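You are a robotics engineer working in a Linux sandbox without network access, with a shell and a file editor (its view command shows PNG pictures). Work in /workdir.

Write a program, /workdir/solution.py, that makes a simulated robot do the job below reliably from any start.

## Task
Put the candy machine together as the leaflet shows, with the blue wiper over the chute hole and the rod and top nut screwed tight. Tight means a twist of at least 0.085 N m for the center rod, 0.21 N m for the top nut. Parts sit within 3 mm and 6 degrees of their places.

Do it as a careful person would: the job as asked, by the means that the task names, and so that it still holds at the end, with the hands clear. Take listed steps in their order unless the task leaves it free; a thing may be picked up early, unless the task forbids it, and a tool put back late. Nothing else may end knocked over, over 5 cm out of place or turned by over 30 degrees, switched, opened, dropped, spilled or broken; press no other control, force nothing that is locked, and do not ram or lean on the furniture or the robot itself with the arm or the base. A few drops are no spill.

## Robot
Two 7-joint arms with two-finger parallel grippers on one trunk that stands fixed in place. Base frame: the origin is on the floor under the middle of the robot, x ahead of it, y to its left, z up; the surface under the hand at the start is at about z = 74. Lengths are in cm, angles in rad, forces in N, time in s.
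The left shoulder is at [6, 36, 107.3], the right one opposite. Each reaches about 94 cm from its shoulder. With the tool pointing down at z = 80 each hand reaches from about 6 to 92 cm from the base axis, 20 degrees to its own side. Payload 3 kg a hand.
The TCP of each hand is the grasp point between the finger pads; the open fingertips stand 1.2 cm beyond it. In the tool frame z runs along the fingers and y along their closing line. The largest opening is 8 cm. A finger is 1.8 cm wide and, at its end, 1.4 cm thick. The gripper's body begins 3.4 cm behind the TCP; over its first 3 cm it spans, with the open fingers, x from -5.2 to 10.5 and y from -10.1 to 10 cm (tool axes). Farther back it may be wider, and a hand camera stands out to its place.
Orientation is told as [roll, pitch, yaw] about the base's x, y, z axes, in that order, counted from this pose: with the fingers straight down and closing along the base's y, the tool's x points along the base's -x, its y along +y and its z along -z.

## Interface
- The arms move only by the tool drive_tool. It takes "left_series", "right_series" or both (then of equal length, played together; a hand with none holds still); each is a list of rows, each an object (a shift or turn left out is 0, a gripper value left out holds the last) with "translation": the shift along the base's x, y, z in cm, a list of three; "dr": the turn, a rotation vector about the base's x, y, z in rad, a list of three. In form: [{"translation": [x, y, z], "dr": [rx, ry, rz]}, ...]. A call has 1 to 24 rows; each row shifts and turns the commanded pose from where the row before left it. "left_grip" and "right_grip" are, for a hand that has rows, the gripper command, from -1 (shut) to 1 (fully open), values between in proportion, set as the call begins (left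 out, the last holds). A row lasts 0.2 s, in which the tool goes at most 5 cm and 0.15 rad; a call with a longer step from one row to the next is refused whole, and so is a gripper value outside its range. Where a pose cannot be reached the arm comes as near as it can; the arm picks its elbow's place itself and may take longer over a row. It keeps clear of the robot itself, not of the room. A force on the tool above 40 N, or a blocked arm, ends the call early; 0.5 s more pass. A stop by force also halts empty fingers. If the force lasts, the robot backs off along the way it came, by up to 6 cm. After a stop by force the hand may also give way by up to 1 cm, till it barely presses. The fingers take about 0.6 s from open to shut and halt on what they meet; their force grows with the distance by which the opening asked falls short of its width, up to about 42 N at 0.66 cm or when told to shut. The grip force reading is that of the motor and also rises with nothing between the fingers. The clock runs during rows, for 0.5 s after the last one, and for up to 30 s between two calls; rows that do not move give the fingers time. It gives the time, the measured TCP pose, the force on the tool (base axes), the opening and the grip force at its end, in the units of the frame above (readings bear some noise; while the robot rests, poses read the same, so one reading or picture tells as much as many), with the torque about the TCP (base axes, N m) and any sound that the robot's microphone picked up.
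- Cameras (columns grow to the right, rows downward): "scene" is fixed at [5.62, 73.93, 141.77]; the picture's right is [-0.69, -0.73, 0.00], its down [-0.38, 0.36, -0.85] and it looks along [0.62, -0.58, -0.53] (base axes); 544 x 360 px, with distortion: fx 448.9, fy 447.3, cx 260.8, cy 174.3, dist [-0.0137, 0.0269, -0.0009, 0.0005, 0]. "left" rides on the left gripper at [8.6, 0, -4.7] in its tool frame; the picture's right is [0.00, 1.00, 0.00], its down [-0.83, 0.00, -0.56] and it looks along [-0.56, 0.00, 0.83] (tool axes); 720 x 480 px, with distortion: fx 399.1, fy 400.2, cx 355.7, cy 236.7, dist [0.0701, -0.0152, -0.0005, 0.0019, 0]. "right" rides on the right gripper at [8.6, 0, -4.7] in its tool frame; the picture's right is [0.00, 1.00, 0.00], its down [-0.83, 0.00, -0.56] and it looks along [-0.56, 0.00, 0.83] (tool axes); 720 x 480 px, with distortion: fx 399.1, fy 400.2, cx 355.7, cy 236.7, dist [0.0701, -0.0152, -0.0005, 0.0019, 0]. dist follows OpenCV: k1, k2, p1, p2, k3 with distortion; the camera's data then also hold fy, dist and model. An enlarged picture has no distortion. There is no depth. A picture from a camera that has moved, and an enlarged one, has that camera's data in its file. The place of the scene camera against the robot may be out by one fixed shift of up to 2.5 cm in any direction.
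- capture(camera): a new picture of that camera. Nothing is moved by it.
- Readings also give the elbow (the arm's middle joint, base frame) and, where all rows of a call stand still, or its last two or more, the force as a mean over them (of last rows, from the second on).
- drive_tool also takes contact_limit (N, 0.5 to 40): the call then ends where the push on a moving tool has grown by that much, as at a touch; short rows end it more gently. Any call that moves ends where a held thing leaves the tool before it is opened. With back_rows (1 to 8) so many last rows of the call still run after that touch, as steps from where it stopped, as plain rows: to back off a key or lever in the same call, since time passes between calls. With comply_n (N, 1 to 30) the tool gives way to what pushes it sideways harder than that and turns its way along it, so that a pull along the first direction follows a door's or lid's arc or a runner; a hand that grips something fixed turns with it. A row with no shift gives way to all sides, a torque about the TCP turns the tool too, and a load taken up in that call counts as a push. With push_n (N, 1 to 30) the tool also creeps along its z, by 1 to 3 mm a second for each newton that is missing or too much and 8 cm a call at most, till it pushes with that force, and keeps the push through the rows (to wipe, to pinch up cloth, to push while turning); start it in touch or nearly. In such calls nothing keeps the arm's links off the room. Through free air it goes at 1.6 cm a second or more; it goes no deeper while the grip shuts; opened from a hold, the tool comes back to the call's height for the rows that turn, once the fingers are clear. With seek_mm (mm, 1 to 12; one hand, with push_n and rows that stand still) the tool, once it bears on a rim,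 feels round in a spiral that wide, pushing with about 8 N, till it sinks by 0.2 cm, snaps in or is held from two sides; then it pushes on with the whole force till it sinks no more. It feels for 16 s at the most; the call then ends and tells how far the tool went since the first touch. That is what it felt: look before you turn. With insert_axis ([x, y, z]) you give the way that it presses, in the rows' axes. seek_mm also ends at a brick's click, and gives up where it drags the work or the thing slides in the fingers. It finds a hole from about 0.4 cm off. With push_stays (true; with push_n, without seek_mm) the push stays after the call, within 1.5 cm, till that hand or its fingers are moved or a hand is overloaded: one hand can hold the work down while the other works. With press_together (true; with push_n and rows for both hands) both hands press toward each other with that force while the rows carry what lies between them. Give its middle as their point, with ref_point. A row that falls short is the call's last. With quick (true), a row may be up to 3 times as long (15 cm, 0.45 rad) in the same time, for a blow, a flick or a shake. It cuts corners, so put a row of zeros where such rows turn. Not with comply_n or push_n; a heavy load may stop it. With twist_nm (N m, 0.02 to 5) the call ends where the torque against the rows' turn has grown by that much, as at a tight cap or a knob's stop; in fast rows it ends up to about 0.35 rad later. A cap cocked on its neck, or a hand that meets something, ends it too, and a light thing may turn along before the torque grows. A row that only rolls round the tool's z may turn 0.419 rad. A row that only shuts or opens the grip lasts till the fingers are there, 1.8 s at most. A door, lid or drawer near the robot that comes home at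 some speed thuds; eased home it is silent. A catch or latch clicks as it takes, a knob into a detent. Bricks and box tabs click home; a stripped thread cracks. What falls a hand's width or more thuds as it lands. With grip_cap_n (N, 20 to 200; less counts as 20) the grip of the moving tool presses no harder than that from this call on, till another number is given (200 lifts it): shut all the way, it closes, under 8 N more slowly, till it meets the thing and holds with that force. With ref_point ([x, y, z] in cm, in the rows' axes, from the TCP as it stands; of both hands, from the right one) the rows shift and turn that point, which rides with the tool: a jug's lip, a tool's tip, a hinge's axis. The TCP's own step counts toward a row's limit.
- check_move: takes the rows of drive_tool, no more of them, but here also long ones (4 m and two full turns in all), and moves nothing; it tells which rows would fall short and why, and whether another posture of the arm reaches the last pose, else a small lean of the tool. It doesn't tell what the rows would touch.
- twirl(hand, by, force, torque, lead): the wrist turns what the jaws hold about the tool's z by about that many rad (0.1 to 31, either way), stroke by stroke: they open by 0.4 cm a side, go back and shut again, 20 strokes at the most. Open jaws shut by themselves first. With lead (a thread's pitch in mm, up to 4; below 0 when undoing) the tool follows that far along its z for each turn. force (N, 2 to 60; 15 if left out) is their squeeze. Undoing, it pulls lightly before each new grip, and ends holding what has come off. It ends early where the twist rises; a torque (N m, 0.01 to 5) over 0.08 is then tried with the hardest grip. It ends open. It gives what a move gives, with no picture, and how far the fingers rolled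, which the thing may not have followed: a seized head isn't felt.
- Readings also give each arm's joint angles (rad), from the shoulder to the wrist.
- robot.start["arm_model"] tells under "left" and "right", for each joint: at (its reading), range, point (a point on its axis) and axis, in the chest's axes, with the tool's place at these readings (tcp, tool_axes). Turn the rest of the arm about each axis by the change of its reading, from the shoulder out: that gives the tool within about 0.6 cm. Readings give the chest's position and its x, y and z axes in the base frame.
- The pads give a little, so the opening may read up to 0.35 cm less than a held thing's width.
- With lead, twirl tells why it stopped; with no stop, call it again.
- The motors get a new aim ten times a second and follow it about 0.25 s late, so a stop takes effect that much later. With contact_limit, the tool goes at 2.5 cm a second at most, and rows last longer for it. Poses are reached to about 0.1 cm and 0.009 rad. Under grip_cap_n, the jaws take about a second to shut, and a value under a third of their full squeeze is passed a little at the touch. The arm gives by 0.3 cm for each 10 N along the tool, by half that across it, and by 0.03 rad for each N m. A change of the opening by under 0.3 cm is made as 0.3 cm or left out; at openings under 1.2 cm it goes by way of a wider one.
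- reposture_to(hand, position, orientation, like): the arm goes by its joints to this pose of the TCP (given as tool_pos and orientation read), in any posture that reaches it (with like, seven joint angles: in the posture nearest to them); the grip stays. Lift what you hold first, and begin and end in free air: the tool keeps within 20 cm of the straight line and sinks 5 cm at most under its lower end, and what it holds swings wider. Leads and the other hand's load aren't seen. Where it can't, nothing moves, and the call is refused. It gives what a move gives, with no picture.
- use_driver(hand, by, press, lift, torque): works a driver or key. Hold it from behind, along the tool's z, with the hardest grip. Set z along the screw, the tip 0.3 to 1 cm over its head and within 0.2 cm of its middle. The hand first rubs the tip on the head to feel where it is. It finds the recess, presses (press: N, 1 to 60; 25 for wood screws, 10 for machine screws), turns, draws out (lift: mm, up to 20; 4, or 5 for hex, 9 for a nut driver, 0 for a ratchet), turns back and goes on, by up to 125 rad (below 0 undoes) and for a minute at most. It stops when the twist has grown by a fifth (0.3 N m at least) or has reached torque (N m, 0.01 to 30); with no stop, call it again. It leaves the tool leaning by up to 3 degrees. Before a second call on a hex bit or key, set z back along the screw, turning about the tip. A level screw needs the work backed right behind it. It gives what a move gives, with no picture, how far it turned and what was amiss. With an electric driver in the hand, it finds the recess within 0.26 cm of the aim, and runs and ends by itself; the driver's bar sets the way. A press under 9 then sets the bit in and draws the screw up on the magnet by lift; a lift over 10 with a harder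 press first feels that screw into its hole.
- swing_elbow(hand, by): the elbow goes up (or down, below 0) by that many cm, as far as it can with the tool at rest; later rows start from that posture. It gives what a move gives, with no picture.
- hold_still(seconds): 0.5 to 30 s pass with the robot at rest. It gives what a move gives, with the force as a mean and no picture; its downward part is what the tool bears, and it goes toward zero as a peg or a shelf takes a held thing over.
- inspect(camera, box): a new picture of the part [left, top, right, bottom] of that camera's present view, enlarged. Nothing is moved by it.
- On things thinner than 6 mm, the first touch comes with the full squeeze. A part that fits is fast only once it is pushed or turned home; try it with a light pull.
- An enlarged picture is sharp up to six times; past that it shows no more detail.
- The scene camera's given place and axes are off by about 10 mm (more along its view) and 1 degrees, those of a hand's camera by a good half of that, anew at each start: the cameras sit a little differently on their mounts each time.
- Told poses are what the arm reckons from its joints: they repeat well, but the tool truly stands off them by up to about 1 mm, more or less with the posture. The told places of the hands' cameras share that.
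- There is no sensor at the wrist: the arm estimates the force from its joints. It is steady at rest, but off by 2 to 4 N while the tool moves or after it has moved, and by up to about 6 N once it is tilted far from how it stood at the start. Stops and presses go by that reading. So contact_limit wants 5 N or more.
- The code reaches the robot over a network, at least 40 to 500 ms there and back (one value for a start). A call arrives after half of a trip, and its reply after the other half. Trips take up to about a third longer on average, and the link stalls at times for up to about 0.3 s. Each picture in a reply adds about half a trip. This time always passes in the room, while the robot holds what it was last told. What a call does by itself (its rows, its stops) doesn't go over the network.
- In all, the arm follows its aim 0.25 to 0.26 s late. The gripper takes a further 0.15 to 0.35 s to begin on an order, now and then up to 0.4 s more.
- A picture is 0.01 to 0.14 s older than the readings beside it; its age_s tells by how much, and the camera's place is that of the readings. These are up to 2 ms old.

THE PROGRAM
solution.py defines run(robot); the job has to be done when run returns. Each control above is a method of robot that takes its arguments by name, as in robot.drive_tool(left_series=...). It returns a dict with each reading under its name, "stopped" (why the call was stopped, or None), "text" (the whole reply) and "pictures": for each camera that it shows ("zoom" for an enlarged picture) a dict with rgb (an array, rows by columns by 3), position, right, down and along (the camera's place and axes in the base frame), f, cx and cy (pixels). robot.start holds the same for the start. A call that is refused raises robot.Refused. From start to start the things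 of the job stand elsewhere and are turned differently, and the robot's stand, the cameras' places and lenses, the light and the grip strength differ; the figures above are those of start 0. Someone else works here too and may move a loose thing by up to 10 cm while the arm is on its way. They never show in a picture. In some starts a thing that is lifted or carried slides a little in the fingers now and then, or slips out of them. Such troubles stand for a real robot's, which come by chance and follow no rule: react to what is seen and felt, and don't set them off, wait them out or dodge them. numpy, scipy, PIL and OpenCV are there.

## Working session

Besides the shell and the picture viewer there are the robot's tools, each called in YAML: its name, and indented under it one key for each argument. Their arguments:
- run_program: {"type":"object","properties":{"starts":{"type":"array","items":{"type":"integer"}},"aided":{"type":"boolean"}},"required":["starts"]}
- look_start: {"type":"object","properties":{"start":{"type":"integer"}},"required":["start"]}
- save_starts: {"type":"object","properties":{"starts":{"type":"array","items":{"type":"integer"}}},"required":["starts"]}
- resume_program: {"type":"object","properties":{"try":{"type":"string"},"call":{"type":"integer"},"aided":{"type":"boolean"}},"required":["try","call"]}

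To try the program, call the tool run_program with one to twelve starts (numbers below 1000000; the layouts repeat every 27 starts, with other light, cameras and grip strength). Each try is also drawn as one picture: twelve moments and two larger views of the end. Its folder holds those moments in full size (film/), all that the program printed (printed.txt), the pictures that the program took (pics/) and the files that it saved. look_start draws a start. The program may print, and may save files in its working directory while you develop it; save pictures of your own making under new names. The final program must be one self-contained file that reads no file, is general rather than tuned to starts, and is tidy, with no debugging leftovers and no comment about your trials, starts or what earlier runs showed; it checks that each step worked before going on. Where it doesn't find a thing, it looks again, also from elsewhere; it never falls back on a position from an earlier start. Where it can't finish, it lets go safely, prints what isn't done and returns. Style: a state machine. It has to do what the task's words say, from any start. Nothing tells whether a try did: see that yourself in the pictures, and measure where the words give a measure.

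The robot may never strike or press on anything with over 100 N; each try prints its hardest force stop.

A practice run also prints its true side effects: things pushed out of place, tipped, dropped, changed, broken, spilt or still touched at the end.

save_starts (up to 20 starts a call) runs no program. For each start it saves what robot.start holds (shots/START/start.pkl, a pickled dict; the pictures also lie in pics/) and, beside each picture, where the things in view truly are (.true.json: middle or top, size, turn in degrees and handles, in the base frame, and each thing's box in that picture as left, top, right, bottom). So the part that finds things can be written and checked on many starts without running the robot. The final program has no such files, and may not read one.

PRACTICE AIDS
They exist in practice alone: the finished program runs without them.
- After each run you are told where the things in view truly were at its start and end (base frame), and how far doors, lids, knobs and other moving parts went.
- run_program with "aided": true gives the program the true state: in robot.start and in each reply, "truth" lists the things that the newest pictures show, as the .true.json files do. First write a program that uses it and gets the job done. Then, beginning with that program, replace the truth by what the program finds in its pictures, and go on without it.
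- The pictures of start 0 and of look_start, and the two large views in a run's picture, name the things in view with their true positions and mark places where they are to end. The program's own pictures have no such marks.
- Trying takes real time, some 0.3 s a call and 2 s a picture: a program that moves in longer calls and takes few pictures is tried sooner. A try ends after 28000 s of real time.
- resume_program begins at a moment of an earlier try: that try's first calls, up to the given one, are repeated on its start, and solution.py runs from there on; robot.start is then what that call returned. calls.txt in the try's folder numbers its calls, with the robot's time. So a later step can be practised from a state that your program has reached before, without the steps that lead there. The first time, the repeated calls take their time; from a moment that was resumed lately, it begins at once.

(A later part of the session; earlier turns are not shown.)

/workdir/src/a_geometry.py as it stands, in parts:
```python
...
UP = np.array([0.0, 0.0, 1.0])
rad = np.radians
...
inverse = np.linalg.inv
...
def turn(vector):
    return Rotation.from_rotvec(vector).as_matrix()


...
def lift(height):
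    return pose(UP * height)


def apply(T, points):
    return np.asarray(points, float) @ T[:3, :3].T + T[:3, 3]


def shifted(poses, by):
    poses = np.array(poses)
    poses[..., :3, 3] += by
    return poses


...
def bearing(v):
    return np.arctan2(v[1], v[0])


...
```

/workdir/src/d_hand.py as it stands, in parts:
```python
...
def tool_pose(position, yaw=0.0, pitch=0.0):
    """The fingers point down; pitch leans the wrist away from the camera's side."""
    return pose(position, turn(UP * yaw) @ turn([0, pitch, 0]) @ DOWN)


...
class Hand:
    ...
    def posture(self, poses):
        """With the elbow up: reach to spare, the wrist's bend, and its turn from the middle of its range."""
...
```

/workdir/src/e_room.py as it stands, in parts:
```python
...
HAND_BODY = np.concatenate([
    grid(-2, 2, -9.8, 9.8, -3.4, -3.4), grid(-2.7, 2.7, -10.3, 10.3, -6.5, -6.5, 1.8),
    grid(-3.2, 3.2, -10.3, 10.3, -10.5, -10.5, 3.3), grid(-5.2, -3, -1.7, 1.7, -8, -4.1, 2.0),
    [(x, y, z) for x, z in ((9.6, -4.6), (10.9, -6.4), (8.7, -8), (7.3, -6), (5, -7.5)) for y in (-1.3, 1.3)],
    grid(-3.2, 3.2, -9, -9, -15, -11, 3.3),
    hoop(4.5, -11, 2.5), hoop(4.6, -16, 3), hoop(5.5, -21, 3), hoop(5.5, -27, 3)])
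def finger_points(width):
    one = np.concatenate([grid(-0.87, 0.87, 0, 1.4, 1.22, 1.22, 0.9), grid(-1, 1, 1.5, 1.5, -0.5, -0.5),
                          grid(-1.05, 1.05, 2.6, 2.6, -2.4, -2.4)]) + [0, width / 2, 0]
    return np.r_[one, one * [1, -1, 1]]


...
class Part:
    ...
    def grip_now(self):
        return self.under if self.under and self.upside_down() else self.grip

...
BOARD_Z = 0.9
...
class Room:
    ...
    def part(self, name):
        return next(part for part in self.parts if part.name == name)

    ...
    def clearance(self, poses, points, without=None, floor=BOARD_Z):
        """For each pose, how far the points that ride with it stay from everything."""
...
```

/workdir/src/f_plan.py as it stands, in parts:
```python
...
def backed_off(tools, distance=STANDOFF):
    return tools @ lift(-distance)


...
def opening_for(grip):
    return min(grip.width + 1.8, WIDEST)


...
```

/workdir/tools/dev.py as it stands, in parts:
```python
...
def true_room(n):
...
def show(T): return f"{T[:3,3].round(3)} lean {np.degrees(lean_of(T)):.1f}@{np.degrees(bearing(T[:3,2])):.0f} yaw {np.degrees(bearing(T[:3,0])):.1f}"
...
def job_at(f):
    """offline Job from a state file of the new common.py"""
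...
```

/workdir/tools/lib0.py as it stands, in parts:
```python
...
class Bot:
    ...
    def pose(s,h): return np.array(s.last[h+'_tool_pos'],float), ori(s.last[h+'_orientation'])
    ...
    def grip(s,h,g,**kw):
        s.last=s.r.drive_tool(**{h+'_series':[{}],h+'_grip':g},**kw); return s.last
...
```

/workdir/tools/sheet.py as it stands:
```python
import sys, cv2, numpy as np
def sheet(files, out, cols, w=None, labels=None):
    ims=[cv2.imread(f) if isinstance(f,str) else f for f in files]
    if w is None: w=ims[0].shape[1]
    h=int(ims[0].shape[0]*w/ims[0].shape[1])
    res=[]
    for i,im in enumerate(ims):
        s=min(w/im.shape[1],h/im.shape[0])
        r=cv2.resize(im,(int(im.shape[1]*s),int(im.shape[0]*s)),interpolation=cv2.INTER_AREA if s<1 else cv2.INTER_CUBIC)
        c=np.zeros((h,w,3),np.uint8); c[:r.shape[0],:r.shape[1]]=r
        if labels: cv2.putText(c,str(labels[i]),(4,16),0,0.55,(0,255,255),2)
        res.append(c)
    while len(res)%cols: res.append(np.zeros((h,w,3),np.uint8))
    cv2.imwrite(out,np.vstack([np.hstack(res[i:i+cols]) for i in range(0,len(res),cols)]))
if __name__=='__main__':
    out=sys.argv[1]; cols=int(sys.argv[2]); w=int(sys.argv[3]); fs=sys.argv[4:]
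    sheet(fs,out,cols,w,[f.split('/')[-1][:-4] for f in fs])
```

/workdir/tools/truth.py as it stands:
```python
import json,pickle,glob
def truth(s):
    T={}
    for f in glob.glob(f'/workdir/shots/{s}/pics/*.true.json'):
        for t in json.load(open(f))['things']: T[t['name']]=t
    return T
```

```bash
cd /workdir; cat exp/common.py exp/full.py tools/build.sh tools/resume.sh tools/dev.py; cat /tmp/t2.py
```

```text
import pickle, time, functools, traceback, base64, zlib
np.set_printoptions(precision=3,suppress=True,linewidth=200)
_n=[0]; LOG=open('log.txt','w'); _depth=[0]; _room=[None]; _calls=[0]; _now=[0.0]; STATE=None
def log(*a): print(*a,file=LOG,flush=True)
class Counting:
    def __init__(s,robot): s._r=robot; s.start=robot.start; s.Refused=robot.Refused
    def __getattr__(s,k):
        f=getattr(s._r,k)
        def w(**a):
            _calls[0]+=1
            try: r=f(**a)
            except s.Refused as e: log('    REFUSED',k,e); raise
            _now[0]=r.get('t',_now[0])
            snd=[l for l in r['text'].split('\n') if 'sound' in l.lower() or 'heard' in l.lower()]
            if snd: log('    SOUND',snd)
            return r
        return w
def keep(name,view,items=(),gamma=0.7):
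    im=(255*(view.rgb[:,:,::-1]/255.)**gamma).astype(np.uint8).copy()
    for k,(shape,T) in enumerate(items):
        for u,v in view.project(apply(T,view.sight(shape,T).points)): cv2.circle(im,(int(u*16),int(v*16)),20,[(0,255,0),(255,0,255),(255,255,0),(0,255,255)][k%4],-1,cv2.LINE_AA,4)
    cv2.imwrite(f'k{view.n:03d}_{name}.jpg',im)
def show(T): return f"{T[:3,3].round(3)} lean {np.degrees(lean_of(T)):.1f}@{np.degrees(bearing(T[:3,2])):.0f} yaw {np.degrees(bearing(T[:3,0])):.1f}"
def _name(shape):
    if isinstance(shape,list): shape=shape[-1]
    if shape is MACHINE: return 'machine'
    if shape is FITTED_ROD: return 'fittedrod'
    for p in _room[0].parts:
        if p.shape is shape: return p.name
    return 'other'
def _vdump(v): return dict(png=cv2.imencode('.png',v.rgb)[1],f=v.f,cx=v.centre[0],cy=v.centre[1],camera=v.camera,**v.info)
def _vload(d,room):
    d=dict(d,rgb=cv2.imdecode(d['png'],1)); sh={p.name:p.shape for p in room.parts}; sh['machine']=MACHINE
    v=View(d,d['camera'],[(fingers_shape(d['width']),d['tool'])]+[(sh[k],T) for k,T in d['screens']])
    v.info={k:d[k] for k in ('wide','tool','width','side','screens','machine','poses','point','n')}; v.n=d['n']
    if d['wide']: v.filled=cv2.morphologyEx((v.rgb.sum(-1)>0).astype(np.float32),cv2.MORPH_CLOSE,np.ones((5,5),np.uint8))
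    return v
_look=Hand.look
def look(self,point=None,size=None,screens=()):
    v=_look(self,point,size,screens); _n[0]+=1; v.n=_n[0]
    v.info=dict(wide=point is None,tool=self.measured,width=self.width,side=self.side,n=v.n,
        screens=[(_name(s),T) for s,T in screens],machine=_room[0].machine,poses={p.name:p.pose for p in _room[0].parts},point=point)
    pickle.dump(_vdump(v),open(f'v{v.n:03d}.pkl','wb'))
    return v
Hand.look=look
def _fitlog(fn,isrec=False):
    @functools.wraps(fn)
    def w(*a,**k):
        _depth[0]+=1; t=time.process_time()
        try: fit=fn(*a,**k)
        finally: _depth[0]-=1
        if _depth[0]==0:
            shapes,guess,views=(a[1].shape,None,a[3]) if isrec else a[:3]
            if hasattr(views[0],'n'):
                d='' if guess is None or np.ndim(guess)!=2 else f'd {(fit.pose-guess)[:3,3].round(3)} r {np.degrees(turn_of(fit.pose@inverse(guess))).round(1)}'
                log(f'  {fn.__name__} {_name(shapes)} v{[v.n for v in views]} s={fit.support:.2f} {show(fit.pose)} {d} ({time.process_time()-t:.1f}s)')
                pickle.dump(dict(name=_name(shapes),fn=fn.__name__,guess=a[2] if isrec else guess,fit=fit.pose,support=fit.support,views=[v.n for v in views]),open(f'f{views[-1].n:03d}_{fn.__name__}.pkl','wb'))
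                for s,v in paired(shapes,views): keep(_name(s),v,[(s,fit.pose)])
        return fit
    return w
refine=_fitlog(refine); search=_fitlog(search); recognise=_fitlog(recognise,True); search_among=_fitlog(search_among)
_drive=Hand.drive; _own=Hand.own_move
def _state(h): return f"c{_calls[0]} t={h.reply['t']:.0f} at {h.measured[:3,3].round(2)} w={h.width:.2f} g={h.reply[h.side+'_grip_force']:.0f} F={h.force.round(1)} M={h.torque.round(2)}"
def drive(self,path,**k):
    r=_drive(self,path,**k)
    extra=[l for l in self.reply['text'].split('\n') if l and not l.startswith(('left','right','chest','t:','stopped'))]
    log(f'    {self.side[0]} drive{len(path)} {" ".join(f"{a}={b}" for a,b in k.items())} {_state(self)} off {(self.measured-path[-1])[:3,3].round(2)}',('STOP '+r if r else '')[:160].replace('the force on the tool changed by as much as was asked','TOUCH').split('; the commanded')[0],extra or '') if len(path) else 0
    return r
def own_move(self,control,**k):
    r=_own(self,control,**k); log(f'    {self.side[0]} {control} {k} {_state(self)} stopped={r["stopped"]} |',[l for l in r['text'].split('\n') if not l.startswith(('left','right','chest','t:'))]); return r
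Hand.drive=drive; Hand.own_move=own_move
def _steplog(cls,name):
    fn=getattr(cls,name)
    def w(self,*a,**k):
        log(' >',name,*[x.name for x in a if isinstance(x,Part)])
        r=fn(self,*a,**k)
        if name=='seat_error': log('  SEAT',a[1].name,np.round(r,3))
        return r
    setattr(cls,name,w)
for _c in (Crew,Worker):
    for _m in list(vars(_c)):
        if callable(vars(_c)[_m]) and _m not in ('__init__','other','free_hands','wide_view','home','park','go','go_to_best','face','put_machine','close_views','sight_load','sight_machine','tool_over','clasp'): _steplog(_c,_m)
_go=Crew.go
def go(self,hand,target):
    r=_go(self,hand,target); ly=lean_and_yaw(target)
    log(f'    {hand.side[0]} go {r} {target[:3,3].round(1)} lean {np.degrees(norm(ly[0])):.0f} yaw {np.degrees(ly[1]):.0f} off {norm((hand.measured-target)[:3,3]):.2f} swing {np.degrees(hand.elbow_swing()):.0f} j={hand.joints.round(1)}'); return r
Crew.go=go
_cal=Hand.calibrate
def calibrate(self):
    s=_cal(self); log('  cal',self.side,round(s,2),self.mount[:3,3]); return s
Hand.calibrate=calibrate
def _plain(x,job):
    if isinstance(x,Part): return ('@part',x.name)
    if isinstance(x,Hand): return ('@hand',x.side)
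    if isinstance(x,View): return ('@view',x.n)
    if isinstance(x,Solid): return ('@solid',vars(x))
    if isinstance(x,State): return ('@state',x.name)
    if isinstance(x,Counter): return ('@counter',[(_plain(k,job),v) for k,v in x.items()])
    if isinstance(x,Option): return ('@option',[_plain(y,job) for y in x])
    if type(x) in (list,tuple): return type(x)(_plain(y,job) for y in x)
    return x
def _rich(x,job,views):
    if type(x) is tuple and x and isinstance(x[0],str) and x[0].startswith('@'):
        k,v=x
        if k=='@part': return job.room.part(v)
        if k=='@hand': return job.worker.hands[v=='right']
        if k=='@view': return _vload(views[v],job.room)
        if k=='@state': return State[v]
        if k=='@counter': return Counter({_rich(a,job,views):b for a,b in v})
        if k=='@option': return Option(*[_rich(y,job,views) for y in v])
        if k=='@solid': s=Solid.__new__(Solid); vars(s).update(v); return s
    if type(x) in (list,tuple): return type(x)(_rich(y,job,views) for y in x)
    return x
_SKIP=('robot','worker','room','hands','parts','reply','shape','patch','grip','thread','under','drums','stops','gate','name','turns')
def _objs(job): return [job,job.worker,job.room,*job.worker.hands,*job.room.parts]
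def save_state(job,state):
    S=dict(state=state,calls=_calls[0],n=_n[0],objs=[{k:_plain(v,job) for k,v in vars(o).items() if k not in _SKIP} for o in _objs(job)],views=[v.n for v in job.worker.overview])
    pickle.dump(S,open(f's{_calls[0]:04d}_{state.lower()}_{job.part.name if job.part else ""}.state','wb'))
def _statelog(name):
    fn=getattr(Job,name)
    def w(self):
        _room[0]=self.room; save_state(self,name.upper())
        log(f'== {name.upper()} {self.part.name if self.part else ""} call {_calls[0]} t={_now[0]:.0f}')
        try: return fn(self)
        except (Trouble,self.robot.Refused) as e: log('!! TROUBLE',e); raise
        except Exception: log(traceback.format_exc()); raise
    setattr(Job,name,w)
for _s in State:
    if _s is not State.END: _statelog(_s.name.lower())
def resume(robot):
    r=robot.hold_still(seconds=0.5)
    S=min(pickle.loads(zlib.decompress(base64.b64decode(STATE))),key=lambda S:sum(norm(o['measured'][:3,3]-r[o['side']+'_tool_pos']) for o in S['objs'][3:5]))
    robot.start=S['start']; job=Job(robot); _room[0]=job.room
    for o,d in zip(_objs(job),S['objs']): vars(o).update({k:_rich(v,job,S['views']) for k,v in d.items()})
    _calls[0]=S['calls']+1; _n[0]=S['n']
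    for h in job.worker.hands: h.note(r)
    return job,State[S['state']]
def run(robot):
    robot=Counting(robot)
    if STATE is None:
        s=robot.start; pickle.dump({k:v for k,v in s.items() if k not in('pictures','truth')}|dict(pictures={c:{k:v for k,v in p.items() if k!='rgb'} for c,p in s['pictures'].items()}),open('start.state','wb'))
        Job(robot).run()
    else:
        job,state=resume(robot); pickle.dump(robot.start,open('start.state','wb')); job.run(state)
    log('END t',_now[0],'calls',_calls[0])
#!/bin/bash
# build.sh [experiment.py] : solution.py from src (without z_*.py if an experiment is given)
cd /workdir
if [ -n "$1" ]; then cat $(ls src/*.py) exp/common.py "$1" > solution.py; else cat src/*.py > solution.py; fi
python -m py_compile solution.py && wc -l solution.py
#!/bin/bash
# resume.sh exp/X.py runs/R/sNNNN_x.state ... : solution.py that goes on from that state (the one whose hand poses match)
cd /workdir; tools/build.sh $1; shift
python - "$@" >> solution.py <<'PY'
import pickle,sys,os,zlib,base64,glob
A=[]
for f in sys.argv[1:]:
    d=os.path.dirname(f); S=pickle.load(open(f,'rb')); S['start']=pickle.load(open(d+'/start.state','rb'))
    def find(n):
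        c=[d+f'/v{n:03d}.pkl']+sorted(glob.glob(f'runs/*_{d.split("_")[-1]}/v{n:03d}.pkl'))[::-1]
        return pickle.load(open(next(x for x in c if os.path.exists(x)),'rb'))
    S['views']={n:find(n) for n in S['views']}; A.append(S); print(d,'resume call',S['calls'],file=sys.stderr)
print("STATE='%s'"%base64.b64encode(zlib.compress(pickle.dumps(A))).decode())
PY
ls -la solution.py
import glob, pickle, sys, time
sys.path.insert(0,'/workdir/tools')
for _f in sorted(glob.glob('/workdir/src/*.py')): exec(compile(open(_f).read(),_f,'exec'))
from sheet import sheet
np.set_printoptions(precision=3,suppress=True,linewidth=200)
def load(f): return pickle.load(open(f,'rb'))
def draw(view,items,gamma=0.7):
    im=(255*(view.rgb[:,:,::-1]/255.)**gamma).astype(np.uint8).copy()
    for k,(shape,T) in enumerate(items):
        for u,v in view.project(apply(T,view.sight(shape,T).points)): cv2.circle(im,(int(u*16),int(v*16)),22,[(0,255,0),(255,0,255),(255,255,0),(0,255,255)][k%4],-1,cv2.LINE_AA,4)
    return im
def shapefit(make,p0,groups,reaches=(0.3,0.15,0.08,0.05,0.04),fixed=(),slack=(0.1,0.002),poseprior=(1,1,1,1,1,1),verbose=True):
    """groups: list of [T, [views], (extra args)]; each view gets its own small slack"""
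    names=[k for k in p0 if k not in fixed]; p=dict(p0)
    Ts=[g[0].copy() for g in groups]; V=[(gi,v) for gi,g in enumerate(groups) for v in g[1]]
    D=[np.zeros(6) for _ in V]
    from scipy.spatial import cKDTree
    for reach in reaches:
        mk=lambda q,v:(make(q,v.width) if hasattr(v,'width') and make.__code__.co_argcount>1 else make(q))
        M=[]; cache={}
        for vi,(gi,v) in enumerate(V):
            key=getattr(v,'width',0) if make.__code__.co_argcount>1 else 0
            if key not in cache: cache[key]=(mk(p,v),[mk({**p,k:p[k]+1e-4},v) for k in names])
            sh,ds=cache[key]
            T=nudged(Ts[gi],D[vi],sh.middle); s=v.sight(sh,T)
            if not len(s.points): continue
            eye=apply(inverse(T),v.eye); allp=sh.edges(eye)[0]; idx=cKDTree(allp).query(s.points)[1]
            dP=[]
            for d in ds:
                q=d.edges(eye)[0]
                dP.append((q[idx]-allp[idx])/1e-4 if len(q)==len(allp) else (q[cKDTree(q).query(s.points)[1]]-s.points)/1e-4*0)
            W=apply(T,s.points); px,n=picture_normals(v,W,s.tangents@T[:3,:3].T)
            span=max(3,reach*v.scale(apply(T,sh.middle))); off,st=v.edges_near(px,n,span)
            sl=np.stack([((v.project(W+1e-3*d)-px)*n).sum(1) for d in np.eye(3)],1)/1e-3
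            Jp=np.c_[sl,np.cross(W-apply(T,sh.middle),sl)]
            J=np.zeros((len(W),len(names)+6*len(Ts)+6*len(V)))
            for i in range(len(names)): J[:,i]=(dP[i]@T[:3,:3].T*sl).sum(1)
            o=len(names); J[:,o+6*gi:o+6*gi+6]=Jp; o+=6*len(Ts); J[:,o+6*vi:o+6*vi+6]=Jp
            M.append((J,off,st,span))
        x=np.zeros(M[0][0].shape[1])
        pr=np.r_[np.full(len(names),1/0.3),np.tile(1/np.array(poseprior,float),len(Ts)),np.tile(np.r_[[1/slack[0]]*3,[1/slack[1]]*3]*3,len(V))]
        x0=np.r_[np.zeros(len(x)-6*len(V)),-np.concatenate(D)]
        for w in (0.7,0.5,0.35,0.25,0.18,0.18):
            A=[np.diag(pr)];b=[pr*x0]
            for J,off,st,span in M:
                g=off-(J@x)[:,None]; ww=st/(1+(g/(w*span))**2)**2; k=np.arange(len(g)),ww.argmax(1); ww=np.sqrt(ww[k])/(w*span)
                A.append(J*ww[:,None]); b.append(off[k]*ww)
            A=np.concatenate(A); x=np.linalg.lstsq(A,np.concatenate(b),rcond=None)[0]
        for i,k in enumerate(names): p[k]+=x[i]
        o=len(names)
        for gi in range(len(Ts)): Ts[gi]=nudged(Ts[gi],x[o+6*gi:o+6*gi+6],sh.middle)
        o+=6*len(Ts)
        for vi in range(len(V)): D[vi]=D[vi]+x[o+6*vi:o+6*vi+6]
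    sd=np.sqrt(np.diag(np.linalg.inv(A.T@A)))
    if verbose: print(' '.join(f'{k}={p[k]:.3f}({sd[i]:.3f})' for i,k in enumerate(names)))
    return p,Ts,[(v,mk(p,v),nudged(Ts[gi],D[vi],sh.middle)) for vi,(gi,v) in enumerate(V)],np.array(D)
MOUNT0=NOMINAL_MOUNT
from truth import truth
NAMES=dict(gear='drive gear',wheel='portion wheel',wiper='wiper',rod='center rod',globe='globe',lid='globe lid',nut='top nut',dish='catch dish')
class FakeRobot:
    def __init__(s,n): s.start=load(f'/workdir/shots/{n}/start.pkl')
def true_room(n):
    T=truth(n); room=Room()
    b=T.get('candy machine base',dict(centre=[70.8,5.2,80.5],yaw=-90)); yaw=rad(b['yaw']-90)
    room.machine=pose(np.r_[b['centre'][:2],74]-3.2*heading(yaw))@spin(yaw)
    room.frame=room.machine
    L=T.get('candy machine leaflet'); y=apply(inverse(room.machine),L['centre'])[1] if L else 0; room.bounds=(-31,22,-55,65)
    room.put_leaflet(room.machine@pose([-10.9,y,0]),21.3 if L else 24)
    for p in room.parts:
        t=T[NAMES[p.name]]; p.pose=pose(np.array(t['centre'])-p.shape.middle)@spin(rad(t['yaw']))
        if p.name=='wiper': p.pose=p.pose@spin(-np.pi/2)@pose([-1.55,0,0])
    return room
def sview(f):
    d=load(f); v=View(d,d['camera'],[(fingers_shape(d['width']),d['tool']),(MACHINE,d['machine'])]); v.d=d
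    v.filled=cv2.morphologyEx((v.rgb.sum(-1)>0).astype(np.float32),cv2.MORPH_CLOSE,np.ones((5,5),np.uint8)); return v
def vload(run,n):
    d=load(f'{run}/v{n:03d}.pkl'); d['rgb']=cv2.imdecode(d['png'],1); room=Room(); sh={p.name:p.shape for p in room.parts}; sh['machine']=MACHINE
    v=View(d,d['camera'],[(fingers_shape(d['width']),d['tool'])]+[(sh[k],T) for k,T in d['screens']]); v.d=d
    if d['wide']: v.filled=cv2.morphologyEx((v.rgb.sum(-1)>0).astype(np.float32),cv2.MORPH_CLOSE,np.ones((5,5),np.uint8))
    return v
def show(T): return f"{T[:3,3].round(3)} lean {np.degrees(lean_of(T)):.1f}@{np.degrees(bearing(T[:3,2])):.0f} yaw {np.degrees(bearing(T[:3,0])):.1f}"
def state_crew(f,n):
    """offline Worker from a saved state; n = layout for the start's data"""
    S=load(f); c=Worker(FakeRobot(n)); room=c.room
    for k,h in enumerate(c.hands): h.mount=S['mounts'][k]; h.shoulder=S['shoulder'][k]; h.pose=h.measured=c.home(h)
    room.machine=S['machine']; room.frame=S.get('frame',S['machine']); room.bounds=S['bounds']
    room.leaflet=[block(T,*np.c_[-half,half].ravel()) for T,half in S['leaflet']]
    for p in room.parts: p.pose,p.placed,p.seat=S['parts'][p.name]
    for h,(name,hold) in zip(c.hands,S.get('loads',[(None,None)]*2)): h.load=name and room.part(name); h.hold=hold
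    return c
def job_at(f):
    """offline Job from a state file of the new common.py"""
    import os, types
    src=open('/workdir/exp/common.py').read(); g=globals()
    if '_rich' not in g:
        for name in ('_vload','_rich','_objs'):
            import re
            m=re.search(r'^def %s\(.*?(?=^\S)'%name,src,re.S|re.M); exec(m.group(0),g)
    d=os.path.dirname(f); S=load(f); R=types.SimpleNamespace(start=load(d+'/start.state'),Refused=KeyError); job=Job(R)
    def find(n): return load(next(x for x in [d+f'/v{n:03d}.pkl']+sorted(glob.glob(f'/workdir/runs/*_{d.split("_")[-1]}/v{n:03d}.pkl'))[::-1] if os.path.exists(x)))
    views={n:find(n) for n in S['views']}
    for o,dd in zip(_objs(job),S['objs']): vars(o).update({k:_rich(v,job,views) for k,v in dd.items()})
    return job
from dev import *
for n in range(27):
    room=true_room(n); hands=[Hand(FakeRobot(n),s) for s in ('left','right')]; out=[]
    for p in room.parts:
        G=plan_grasps(hands,room,p)
        if G:
            g=G[0]; H=inverse(p.pose)@g.tool; out.append(f"{p.name[:3]} {g.hand.side[0]}{np.degrees(np.arcsin(H[2,0])):3.0f} {g.cost:4.1f}")
        else: out.append(p.name[:3]+'  NONE    ')
        p.pose=room.machine@p.seat; p.placed=True
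        if p.name=='nut': s=plan_strokes(hands,room,p)[0]; out.append(f"{s.hand.side[0]}{np.degrees(lean_of(s.tool@pose(rotation=DOWN))):.0f}/{s.detail}")
    print('%2d'%n,'|'.join(out),flush=True)
```

```bash
cd /workdir; cp -r src src_019; cat > /tmp/n1.py <<'E'
from dev import *
for f in ('runs/019_start0/s0448_bring_out_nut.state','runs/019_start2/s0342_bring_out_nut.state'):
    job=job_at(f); room=job.room; nut=room.part('nut')
    print(f, [ (p.name,p.placed) for p in room.parts])
    M=inverse(room.machine)
    for p in room.parts: print('  ',p.name,show(M@p.pose))
    print('machine',show(room.machine), room.bounds)
    for s in room.leaflet: print(apply(M,s.corners).min(0),apply(M,s.corners).max(0))
for n in range(27):
    room=true_room(n); M=inverse(room.machine)
    print(n,' '.join(f"{p.name[:3]}({(M@p.pose)[0,3]:5.1f},{(M@p.pose)[1,3]:5.1f})" for p in room.parts), room.machine[:2,3].round(0), np.degrees(bearing(room.machine[:3,0])).round())
E
tools/py /tmp/n1.py
```

```text
runs/019_start0/s0448_bring_out_nut.state [('gear', True), ('wheel', True), ('wiper', True), ('rod', True), ('globe', False), ('lid', False), ('nut', False), ('dish', False)]
   gear [0.016 0.047 7.004] lean 0.1@118 yaw -60.0
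   wheel [-0.033 -0.047  7.795] lean 0.1@175 yaw 60.0
   wiper [-0.025  0.025 10.232] lean 0.2@179 yaw -0.5
   rod [ 0.016  0.003 11.902] lean 0.1@-150 yaw -45.2
   globe [ -1.097 -40.477   0.833] lean 0.3@-20 yaw -179.5
   lid [ -0.166 -13.75    0.893] lean 0.1@-87 yaw 177.9
   nut [-5.963 10.079  0.005] lean 0.5@-76 yaw 167.3
   dish [ 13.103 -16.343   0.847] lean 0.6@92 yaw 160.8
machine [73.907 10.05  73.997] lean 0.0@0 yaw -177.8 (-30.5, 22.25, -54.75, 65.25)
[-28.146 -24.891  -0.787] [-9.533 18.471 26.253]
[-27.198 -24.542  -0.037] [-16.611  18.424  11.963]
[-18.708 -24.739  -0.037] [-12.616  18.006   4.963]
runs/019_start2/s0342_bring_out_nut.state [('gear', True), ('wheel', True), ('wiper', True), ('rod', True), ('globe', False), ('lid', False), ('nut', False), ('dish', False)]
   gear [0.034 0.013 6.98 ] lean 0.1@-72 yaw 179.4
   wheel [-0.001  0.057  7.82 ] lean 0.3@-126 yaw -1.4
   wiper [-0.019 -0.001 10.186] lean 0.1@57 yaw 0.7
   rod [-0.054  0.006 12.105] lean 0.4@-1 yaw -59.8
   globe [ -3.558 -38.861   0.667] lean 0.3@-143 yaw -178.7
   lid [ -2.352 -18.514   0.78 ] lean 0.7@-123 yaw 170.4
   nut [-9.835 12.15   2.249] lean 178.9@-155 yaw -175.5
   dish [ 11.613 -21.234   0.794] lean 0.6@28 yaw 168.7
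machine [73.976 10.172 73.99 ] lean 0.0@0 yaw -177.9 (-30.5, 22.5, -55.0, 65.25)
[-28.084 -23.321  -0.837] [-10.93   19.515  26.204]
[-27.135 -23.218  -0.087] [-18.016  19.501  11.913]
[-18.636 -23.277  -0.087] [-14.016  19.377   4.913]
0 gea( 14.8, 28.7) whe(  6.8, 15.6) wip(  5.2, 41.0) rod( -0.1, 38.6) glo(  0.5,-40.5) lid(  0.4,-13.6) nut( -6.1,  9.9) dis( 13.7,-15.7) [74. 10.] -180.0
1 gea( 15.6, 19.9) whe(  3.0, 19.9) wip( 10.4, 39.5) rod(  0.9, 38.2) glo(  6.2,-40.3) lid( 11.6,-20.6) nut( -0.4, 42.2) dis( -3.0,-23.7) [ 63. -42.] 135.0
2 gea( -7.4, 28.3) whe( 15.8, 15.2) wip(  5.9, 35.8) rod( -0.8, 37.5) glo( -2.2,-38.9) lid( -1.7,-18.5) nut(-10.2, 11.7) dis( 12.4,-20.7) [74. 10.] -180.0
3 gea(  0.6, 17.1) whe( 14.4, 14.2) wip(  9.0, 43.0) rod( -0.2, 36.8) glo( 13.1,-36.0) lid( -1.6,-25.2) nut( -7.1, 42.0) dis( 13.4,-15.9) [79.  5.] -180.0
4 gea( -4.2, 14.0) whe( -1.2, 29.1) wip(  9.7, 42.3) rod( -2.2, 38.3) glo( -7.1,-37.2) lid( -0.5,-12.6) nut( 12.6, 21.1) dis( 15.9,-26.6) [74. 10.] -180.0
5 gea( 15.6, 11.7) whe( -1.8, 22.2) wip( 11.2, 42.5) rod(  2.2, 37.9) glo(  5.6,-42.6) lid( -2.0,-12.3) nut( -7.0, 34.5) dis(  7.7,-23.7) [74.  5.] -180.0
6 gea(  4.4, 42.1) whe(  1.8, 19.0) wip( 15.9, 43.2) rod(  1.3, 35.3) glo( -4.6,-32.6) lid( -1.4,-14.9) nut( -3.0, 35.4) dis(  9.4,-12.7) [79.  0.] -180.0
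7 gea( -6.2, 33.2) whe( -2.7, 16.3) wip(  9.2, 41.2) rod( -0.8, 39.1) glo(  8.9,-34.7) lid( -0.6,-19.6) nut(  9.4, 22.9) dis( -4.2,-28.2) [79.  5.] -180.0
8 gea( -2.9, 33.4) whe( -4.5, 19.3) wip(  8.6, 40.7) rod( -5.0, 39.3) glo(  1.4,-42.7) lid( -7.0,-16.8) nut(-12.2, 38.8) dis(  4.9,-18.2) [74.  5.] -180.0
9 gea( 15.9, 29.3) whe(  0.0, 17.7) wip(  3.6, 38.5) rod( -2.4, 38.2) glo( -2.1,-44.3) lid( 11.0,-39.1) nut(  2.6, 30.4) dis(  3.7,-14.3) [74.  0.] -180.0
10 gea( 13.0, 25.4) whe( -1.8, 25.1) wip( 12.3, 40.0) rod(  0.2, 39.1) glo( -1.0,-39.1) lid( -1.7,-15.0) nut( 14.1, 14.8) dis(  7.6,-21.2) [74. 10.] -180.0
11 gea( -4.0, 28.9) whe( 13.1, 23.4) wip( 15.1, 42.1) rod(  3.2, 36.9) glo( 12.4,-30.6) lid( -5.7,-17.8) nut(  4.4, 14.1) dis(  2.7,-17.3) [74. 10.] -180.0
12 gea( 15.0, 31.5) whe( -3.6, 15.9) wip(  2.1, 29.9) rod( -0.5, 38.2) glo( 13.3,-42.5) lid( -0.6,-20.7) nut(  9.6, 15.2) dis( 13.2,-14.3) [74. 10.] -180.0
13 gea( 10.5, 20.0) whe( -2.6, 18.2) wip( 13.0, 33.4) rod( -2.4, 35.3) glo( -7.6,-38.4) lid(  5.1,-22.5) nut( -4.9, 28.2) dis( 14.0,-11.7) [79. 10.] -180.0
14 gea( 15.5, 28.0) whe( 11.7, 15.3) wip( 13.7, 38.3) rod( -3.4, 37.9) glo(  1.1,-39.6) lid( -0.5,-15.5) nut( -5.8, 24.6) dis( 15.5,-18.2) [74. 10.] -180.0
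15 gea( 16.0, 16.8) whe(  5.4, 19.2) wip(  7.6, 27.9) rod(  0.3, 38.5) glo( -2.5,-44.4) lid( -0.1,-19.1) nut( -4.0, 42.7) dis( 12.9,-13.4) [74.  5.] -180.0
16 gea( 15.3, 29.6) whe( 12.7, 14.1) wip( 13.1, 42.4) rod( -0.7, 38.4) glo( -0.4,-41.0) lid( -4.1,-19.8) nut( -5.7, 33.8) dis( 13.5,-19.5) [79.  5.] -180.0
17 gea( 12.1, 29.1) whe(  1.1, 20.4) wip(  8.9, 41.7) rod( -3.7, 41.0) glo(  4.3,-39.4) lid( -3.4,-22.6) nut( -4.6, 36.4) dis( 11.1,-19.9) [74.  5.] -180.0
18 gea( 11.9, 19.5) whe(  0.7, 17.0) wip( -7.4, 41.4) rod( -0.8, 37.5) glo(  2.1,-36.8) lid(  5.0,-19.3) nut( -4.4, 32.1) dis( 14.0,-35.3) [74. 10.] -180.0
19 gea( -7.2, 32.6) whe(  1.1, 20.9) wip(  6.3, 35.6) rod( -3.5, 39.6) glo( -3.7,-42.6) lid(  2.0,-21.4) nut( 15.5, 16.8) dis( 15.0,-29.5) [74. 10.] -180.0
20 gea( 15.2, 11.8) whe( -4.5, 16.5) wip( 12.8, 41.2) rod( -0.8, 39.5) glo( 11.2,-34.1) lid( -7.2,-30.2) nut( -6.1, 30.3) dis( 12.9,-14.4) [74.  5.] -180.0
21 gea( 14.3, 25.8) whe(  3.4, 16.9) wip( -8.0, 28.3) rod(  0.4, 37.8) glo(  5.6,-39.5) lid( -4.2,-24.4) nut(  7.5, 38.8) dis(  6.7,-15.5) [74. 10.] -180.0
22 gea( 15.2, 24.0) whe(  2.4, 18.7) wip( 16.8, 42.0) rod( -0.8, 37.5) glo(  7.2,-37.6) lid( -3.5,-18.4) nut( -7.8, 46.0) dis( 12.3,-17.9) [79.  0.] -180.0
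23 gea( 13.6, 19.4) whe(  1.0, 14.5) wip( -4.9, 31.6) rod( -1.0, 36.1) glo( -6.9,-37.6) lid(  4.2,-17.7) nut( 12.3, 11.0) dis( 14.8,-27.7) [74.  0.] -180.0
24 gea( -3.6, 18.2) whe(  8.4, 14.0) wip( -4.7, 40.8) rod(  1.0, 36.7) glo(  4.1,-39.7) lid( -0.4,-16.1) nut( 11.5, 29.6) dis( 13.5,-14.1) [74. 10.] -180.0
25 gea( 14.8, 16.0) whe(  2.3, 20.4) wip(  8.7, 34.7) rod( -0.6, 35.2) glo(  5.7,-40.8) lid( -2.9,-21.9) nut( -3.8, 29.9) dis(  8.6,-24.4) [79.  5.] -180.0
26 gea(  4.3, 30.9) whe( -1.4, 15.5) wip(  8.8, 14.5) rod( -1.3, 37.8) glo(  1.0,-30.1) lid( -2.9,-13.4) nut( -4.9, 27.4) dis( 14.0,-18.2) [74.  5.] -180.0
```

View /workdir/start0/pics/000_scene.png

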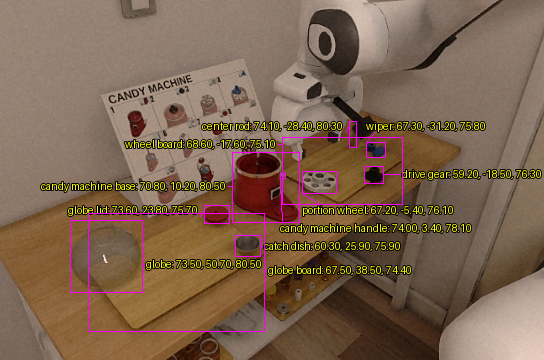

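```bash
cd /workdir; cat > /tmp/n2.py <<'E'
from dev import *
for f in ('runs/019_start0/s0448_bring_out_nut.state','runs/019_start2/s0342_bring_out_nut.state'):
    job=job_at(f); room=job.room; part=room.part('nut'); grip=part.grip_now()
    print(f)
    for higher in (0,0.4):
      side = lift(grip.z+(-higher if grip is part.under else higher)) @ pose(rotation=turn([np.pi * (grip is part.under), 0, 0]))
      yaws, pitches, rolls = np.array(list(itertools.product(rad(np.arange(0, 360, 5)), rad(np.arange(-60, 61, 10)), rad([0, -8, 8, -15, 15,-22,22])))).T
      tools = part.pose @ side @ np.array([tool_pose((0, 0, 0), yaw, pitch) @ pose(rotation=turn([roll, 0, 0])) for yaw, pitch, roll in zip(yaws, pitches, rolls)])
      for hand in job.worker.hands:
        lane=np.array([tools,backed_off(tools,3),backed_off(tools,6),shifted(tools,1.5*UP)])
        ease=hand.ease(lane).min(0); bend=hand.posture(lane)[1].min(0)
        body=room.clearance(lane,HAND_BODY,part,BOARD_Z).min(0)
        fing=room.clearance(tools,finger_points(opening_for(grip)),part,-0.2)
        m=np.minimum(np.minimum(ease-0.8,body-0.4),3*(fing-0.25))
        for i in np.argsort(-m)[:6]: print(higher,hand.side,np.degrees([bearing(-(inverse(room.machine)@tools[i])[:3,0])*0+bearing((inverse(room.machine)@tools[i])[:3,0]),pitches[i],rolls[i]]).round(),'ease %.2f bend %.2f body %.2f fing %.2f'%(ease[i],bend[i],body[i],fing[i]))
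E
tools/py /tmp/n2.py
```

```text
runs/019_start0/s0448_bring_out_nut.state
0 left [-23. -10.   0.] ease 0.75 bend 0.84 body -0.23 fing 0.67
0 left [152.  10.   8.] ease 0.65 bend 0.85 body -0.26 fing 0.23
0 left [147.  10.   8.] ease 0.86 bend 0.82 body -0.26 fing 0.23
0 left [-28. -10.  -8.] ease 0.65 bend 0.85 body -0.33 fing 0.23
0 left [-23. -10.  -8.] ease 0.43 bend 0.89 body -0.40 fing 0.23
0 left [157.  10.   8.] ease 0.43 bend 0.89 body -0.40 fing 0.23
0 right [152.  10.   8.] ease 1.11 bend 0.77 body -0.26 fing 0.23
0 right [147.  10.   8.] ease 1.02 bend 0.78 body -0.26 fing 0.23
0 right [-28. -10.  -8.] ease 1.11 bend 0.77 body -0.33 fing 0.23
0 right [-127.   50.    0.] ease 2.89 bend 0.32 body -0.37 fing 0.36
0 right [-23. -10.  -8.] ease 1.17 bend 0.76 body -0.40 fing 0.23
0 right [157.  10.   8.] ease 1.17 bend 0.76 body -0.40 fing 0.23
0.4 left [147.  10.  15.] ease 0.86 bend 0.85 body 0.18 fing 0.22
0.4 left [152.  10.   8.] ease 0.73 bend 0.86 body 0.14 fing 0.63
0.4 left [152.  10.  15.] ease 0.47 bend 0.91 body -0.00 fing 0.22
0.4 left [-28. -10. -15.] ease 0.47 bend 0.91 body -0.00 fing 0.22
0.4 left [147.  10.   8.] ease 0.93 bend 0.83 body -0.08 fing 0.63
0.4 left [142.  10.   8.] ease 1.11 bend 0.80 body -0.15 fing 0.62
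0.4 right [137.   0.  15.] ease 1.50 bend 0.73 body 0.56 fing 0.33
0.4 right [132.   0.  15.] ease 1.64 bend 0.71 body 0.52 fing 0.33
0.4 right [127.   0.  15.] ease 1.75 bend 0.69 body 0.34 fing 0.32
0.4 right [122.   0.  15.] ease 1.82 bend 0.68 body 0.34 fing 0.32
0.4 right [-28.   0. -15.] ease 0.89 bend 0.82 body 0.24 fing 0.34
0.4 right [-23.   0. -15.] ease 0.63 bend 0.86 body 1.03 fing 0.34
runs/019_start2/s0342_bring_out_nut.state
0 left [164.  30.   8.] ease 0.21 bend 0.48 body -0.39 fing 0.13
0 left [-16. -30.  -8.] ease 0.21 bend 0.48 body -0.39 fing 0.13
0 left [-11. -30.  -8.] ease -0.10 bend 0.55 body -0.41 fing 0.13
0 left [169.  30.   8.] ease -0.10 bend 0.55 body -0.41 fing 0.13
0 left [-21. -30.  -8.] ease 0.47 bend 0.42 body -0.28 fing -0.07
0 left [159.  30.   8.] ease 0.47 bend 0.42 body -0.13 fing -0.07
0 right [ -6. -20.  -8.] ease 0.76 bend 0.51 body 0.15 fing 0.14
0 right [-11. -20.  -8.] ease 0.69 bend 0.52 body 0.83 fing 0.14
0 right [-16. -20.  -8.] ease 0.59 bend 0.55 body 0.84 fing 0.12
0 right [164.  20.   8.] ease 0.59 bend 0.55 body -0.30 fing 0.12
0 right [169.  20.   8.] ease 0.69 bend 0.52 body -0.37 fing 0.14
0 right [ -1. -20.   0.] ease 0.06 bend 0.64 body -0.39 fing 0.47
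0.4 left [159.  30.   8.] ease 0.57 bend 0.42 body 0.03 fing 0.14
0.4 left [154.  30.  15.] ease 0.42 bend 0.48 body 0.75 fing 0.17
0.4 left [-16. -30.  -8.] ease 0.30 bend 0.48 body 0.01 fing 0.39
0.4 left [164.  30.   8.] ease 0.30 bend 0.48 body 0.01 fing 0.39
0.4 left [149.  30.  15.] ease 0.71 bend 0.41 body 0.86 fing 0.05
0.4 left [-21. -30.  -8.] ease 0.57 bend 0.42 body -0.28 fing 0.14
0.4 right [-11. -20.  -8.] ease 0.79 bend 0.53 body 0.82 fing 0.54
0.4 right [-16. -20.  -8.] ease 0.68 bend 0.55 body 0.85 fing 0.33
0.4 right [159.  30.  15.] ease 2.45 bend 0.21 body 0.69 fing 0.17
0.4 right [154.  30.  15.] ease 2.34 bend 0.27 body 0.75 fing 0.17
0.4 right [ -6. -20.  -8.] ease 0.85 bend 0.52 body 0.14 fing 0.54
0.4 right [ -6. -20. -15.] ease 1.41 bend 0.42 body 0.21 fing 0.16
```

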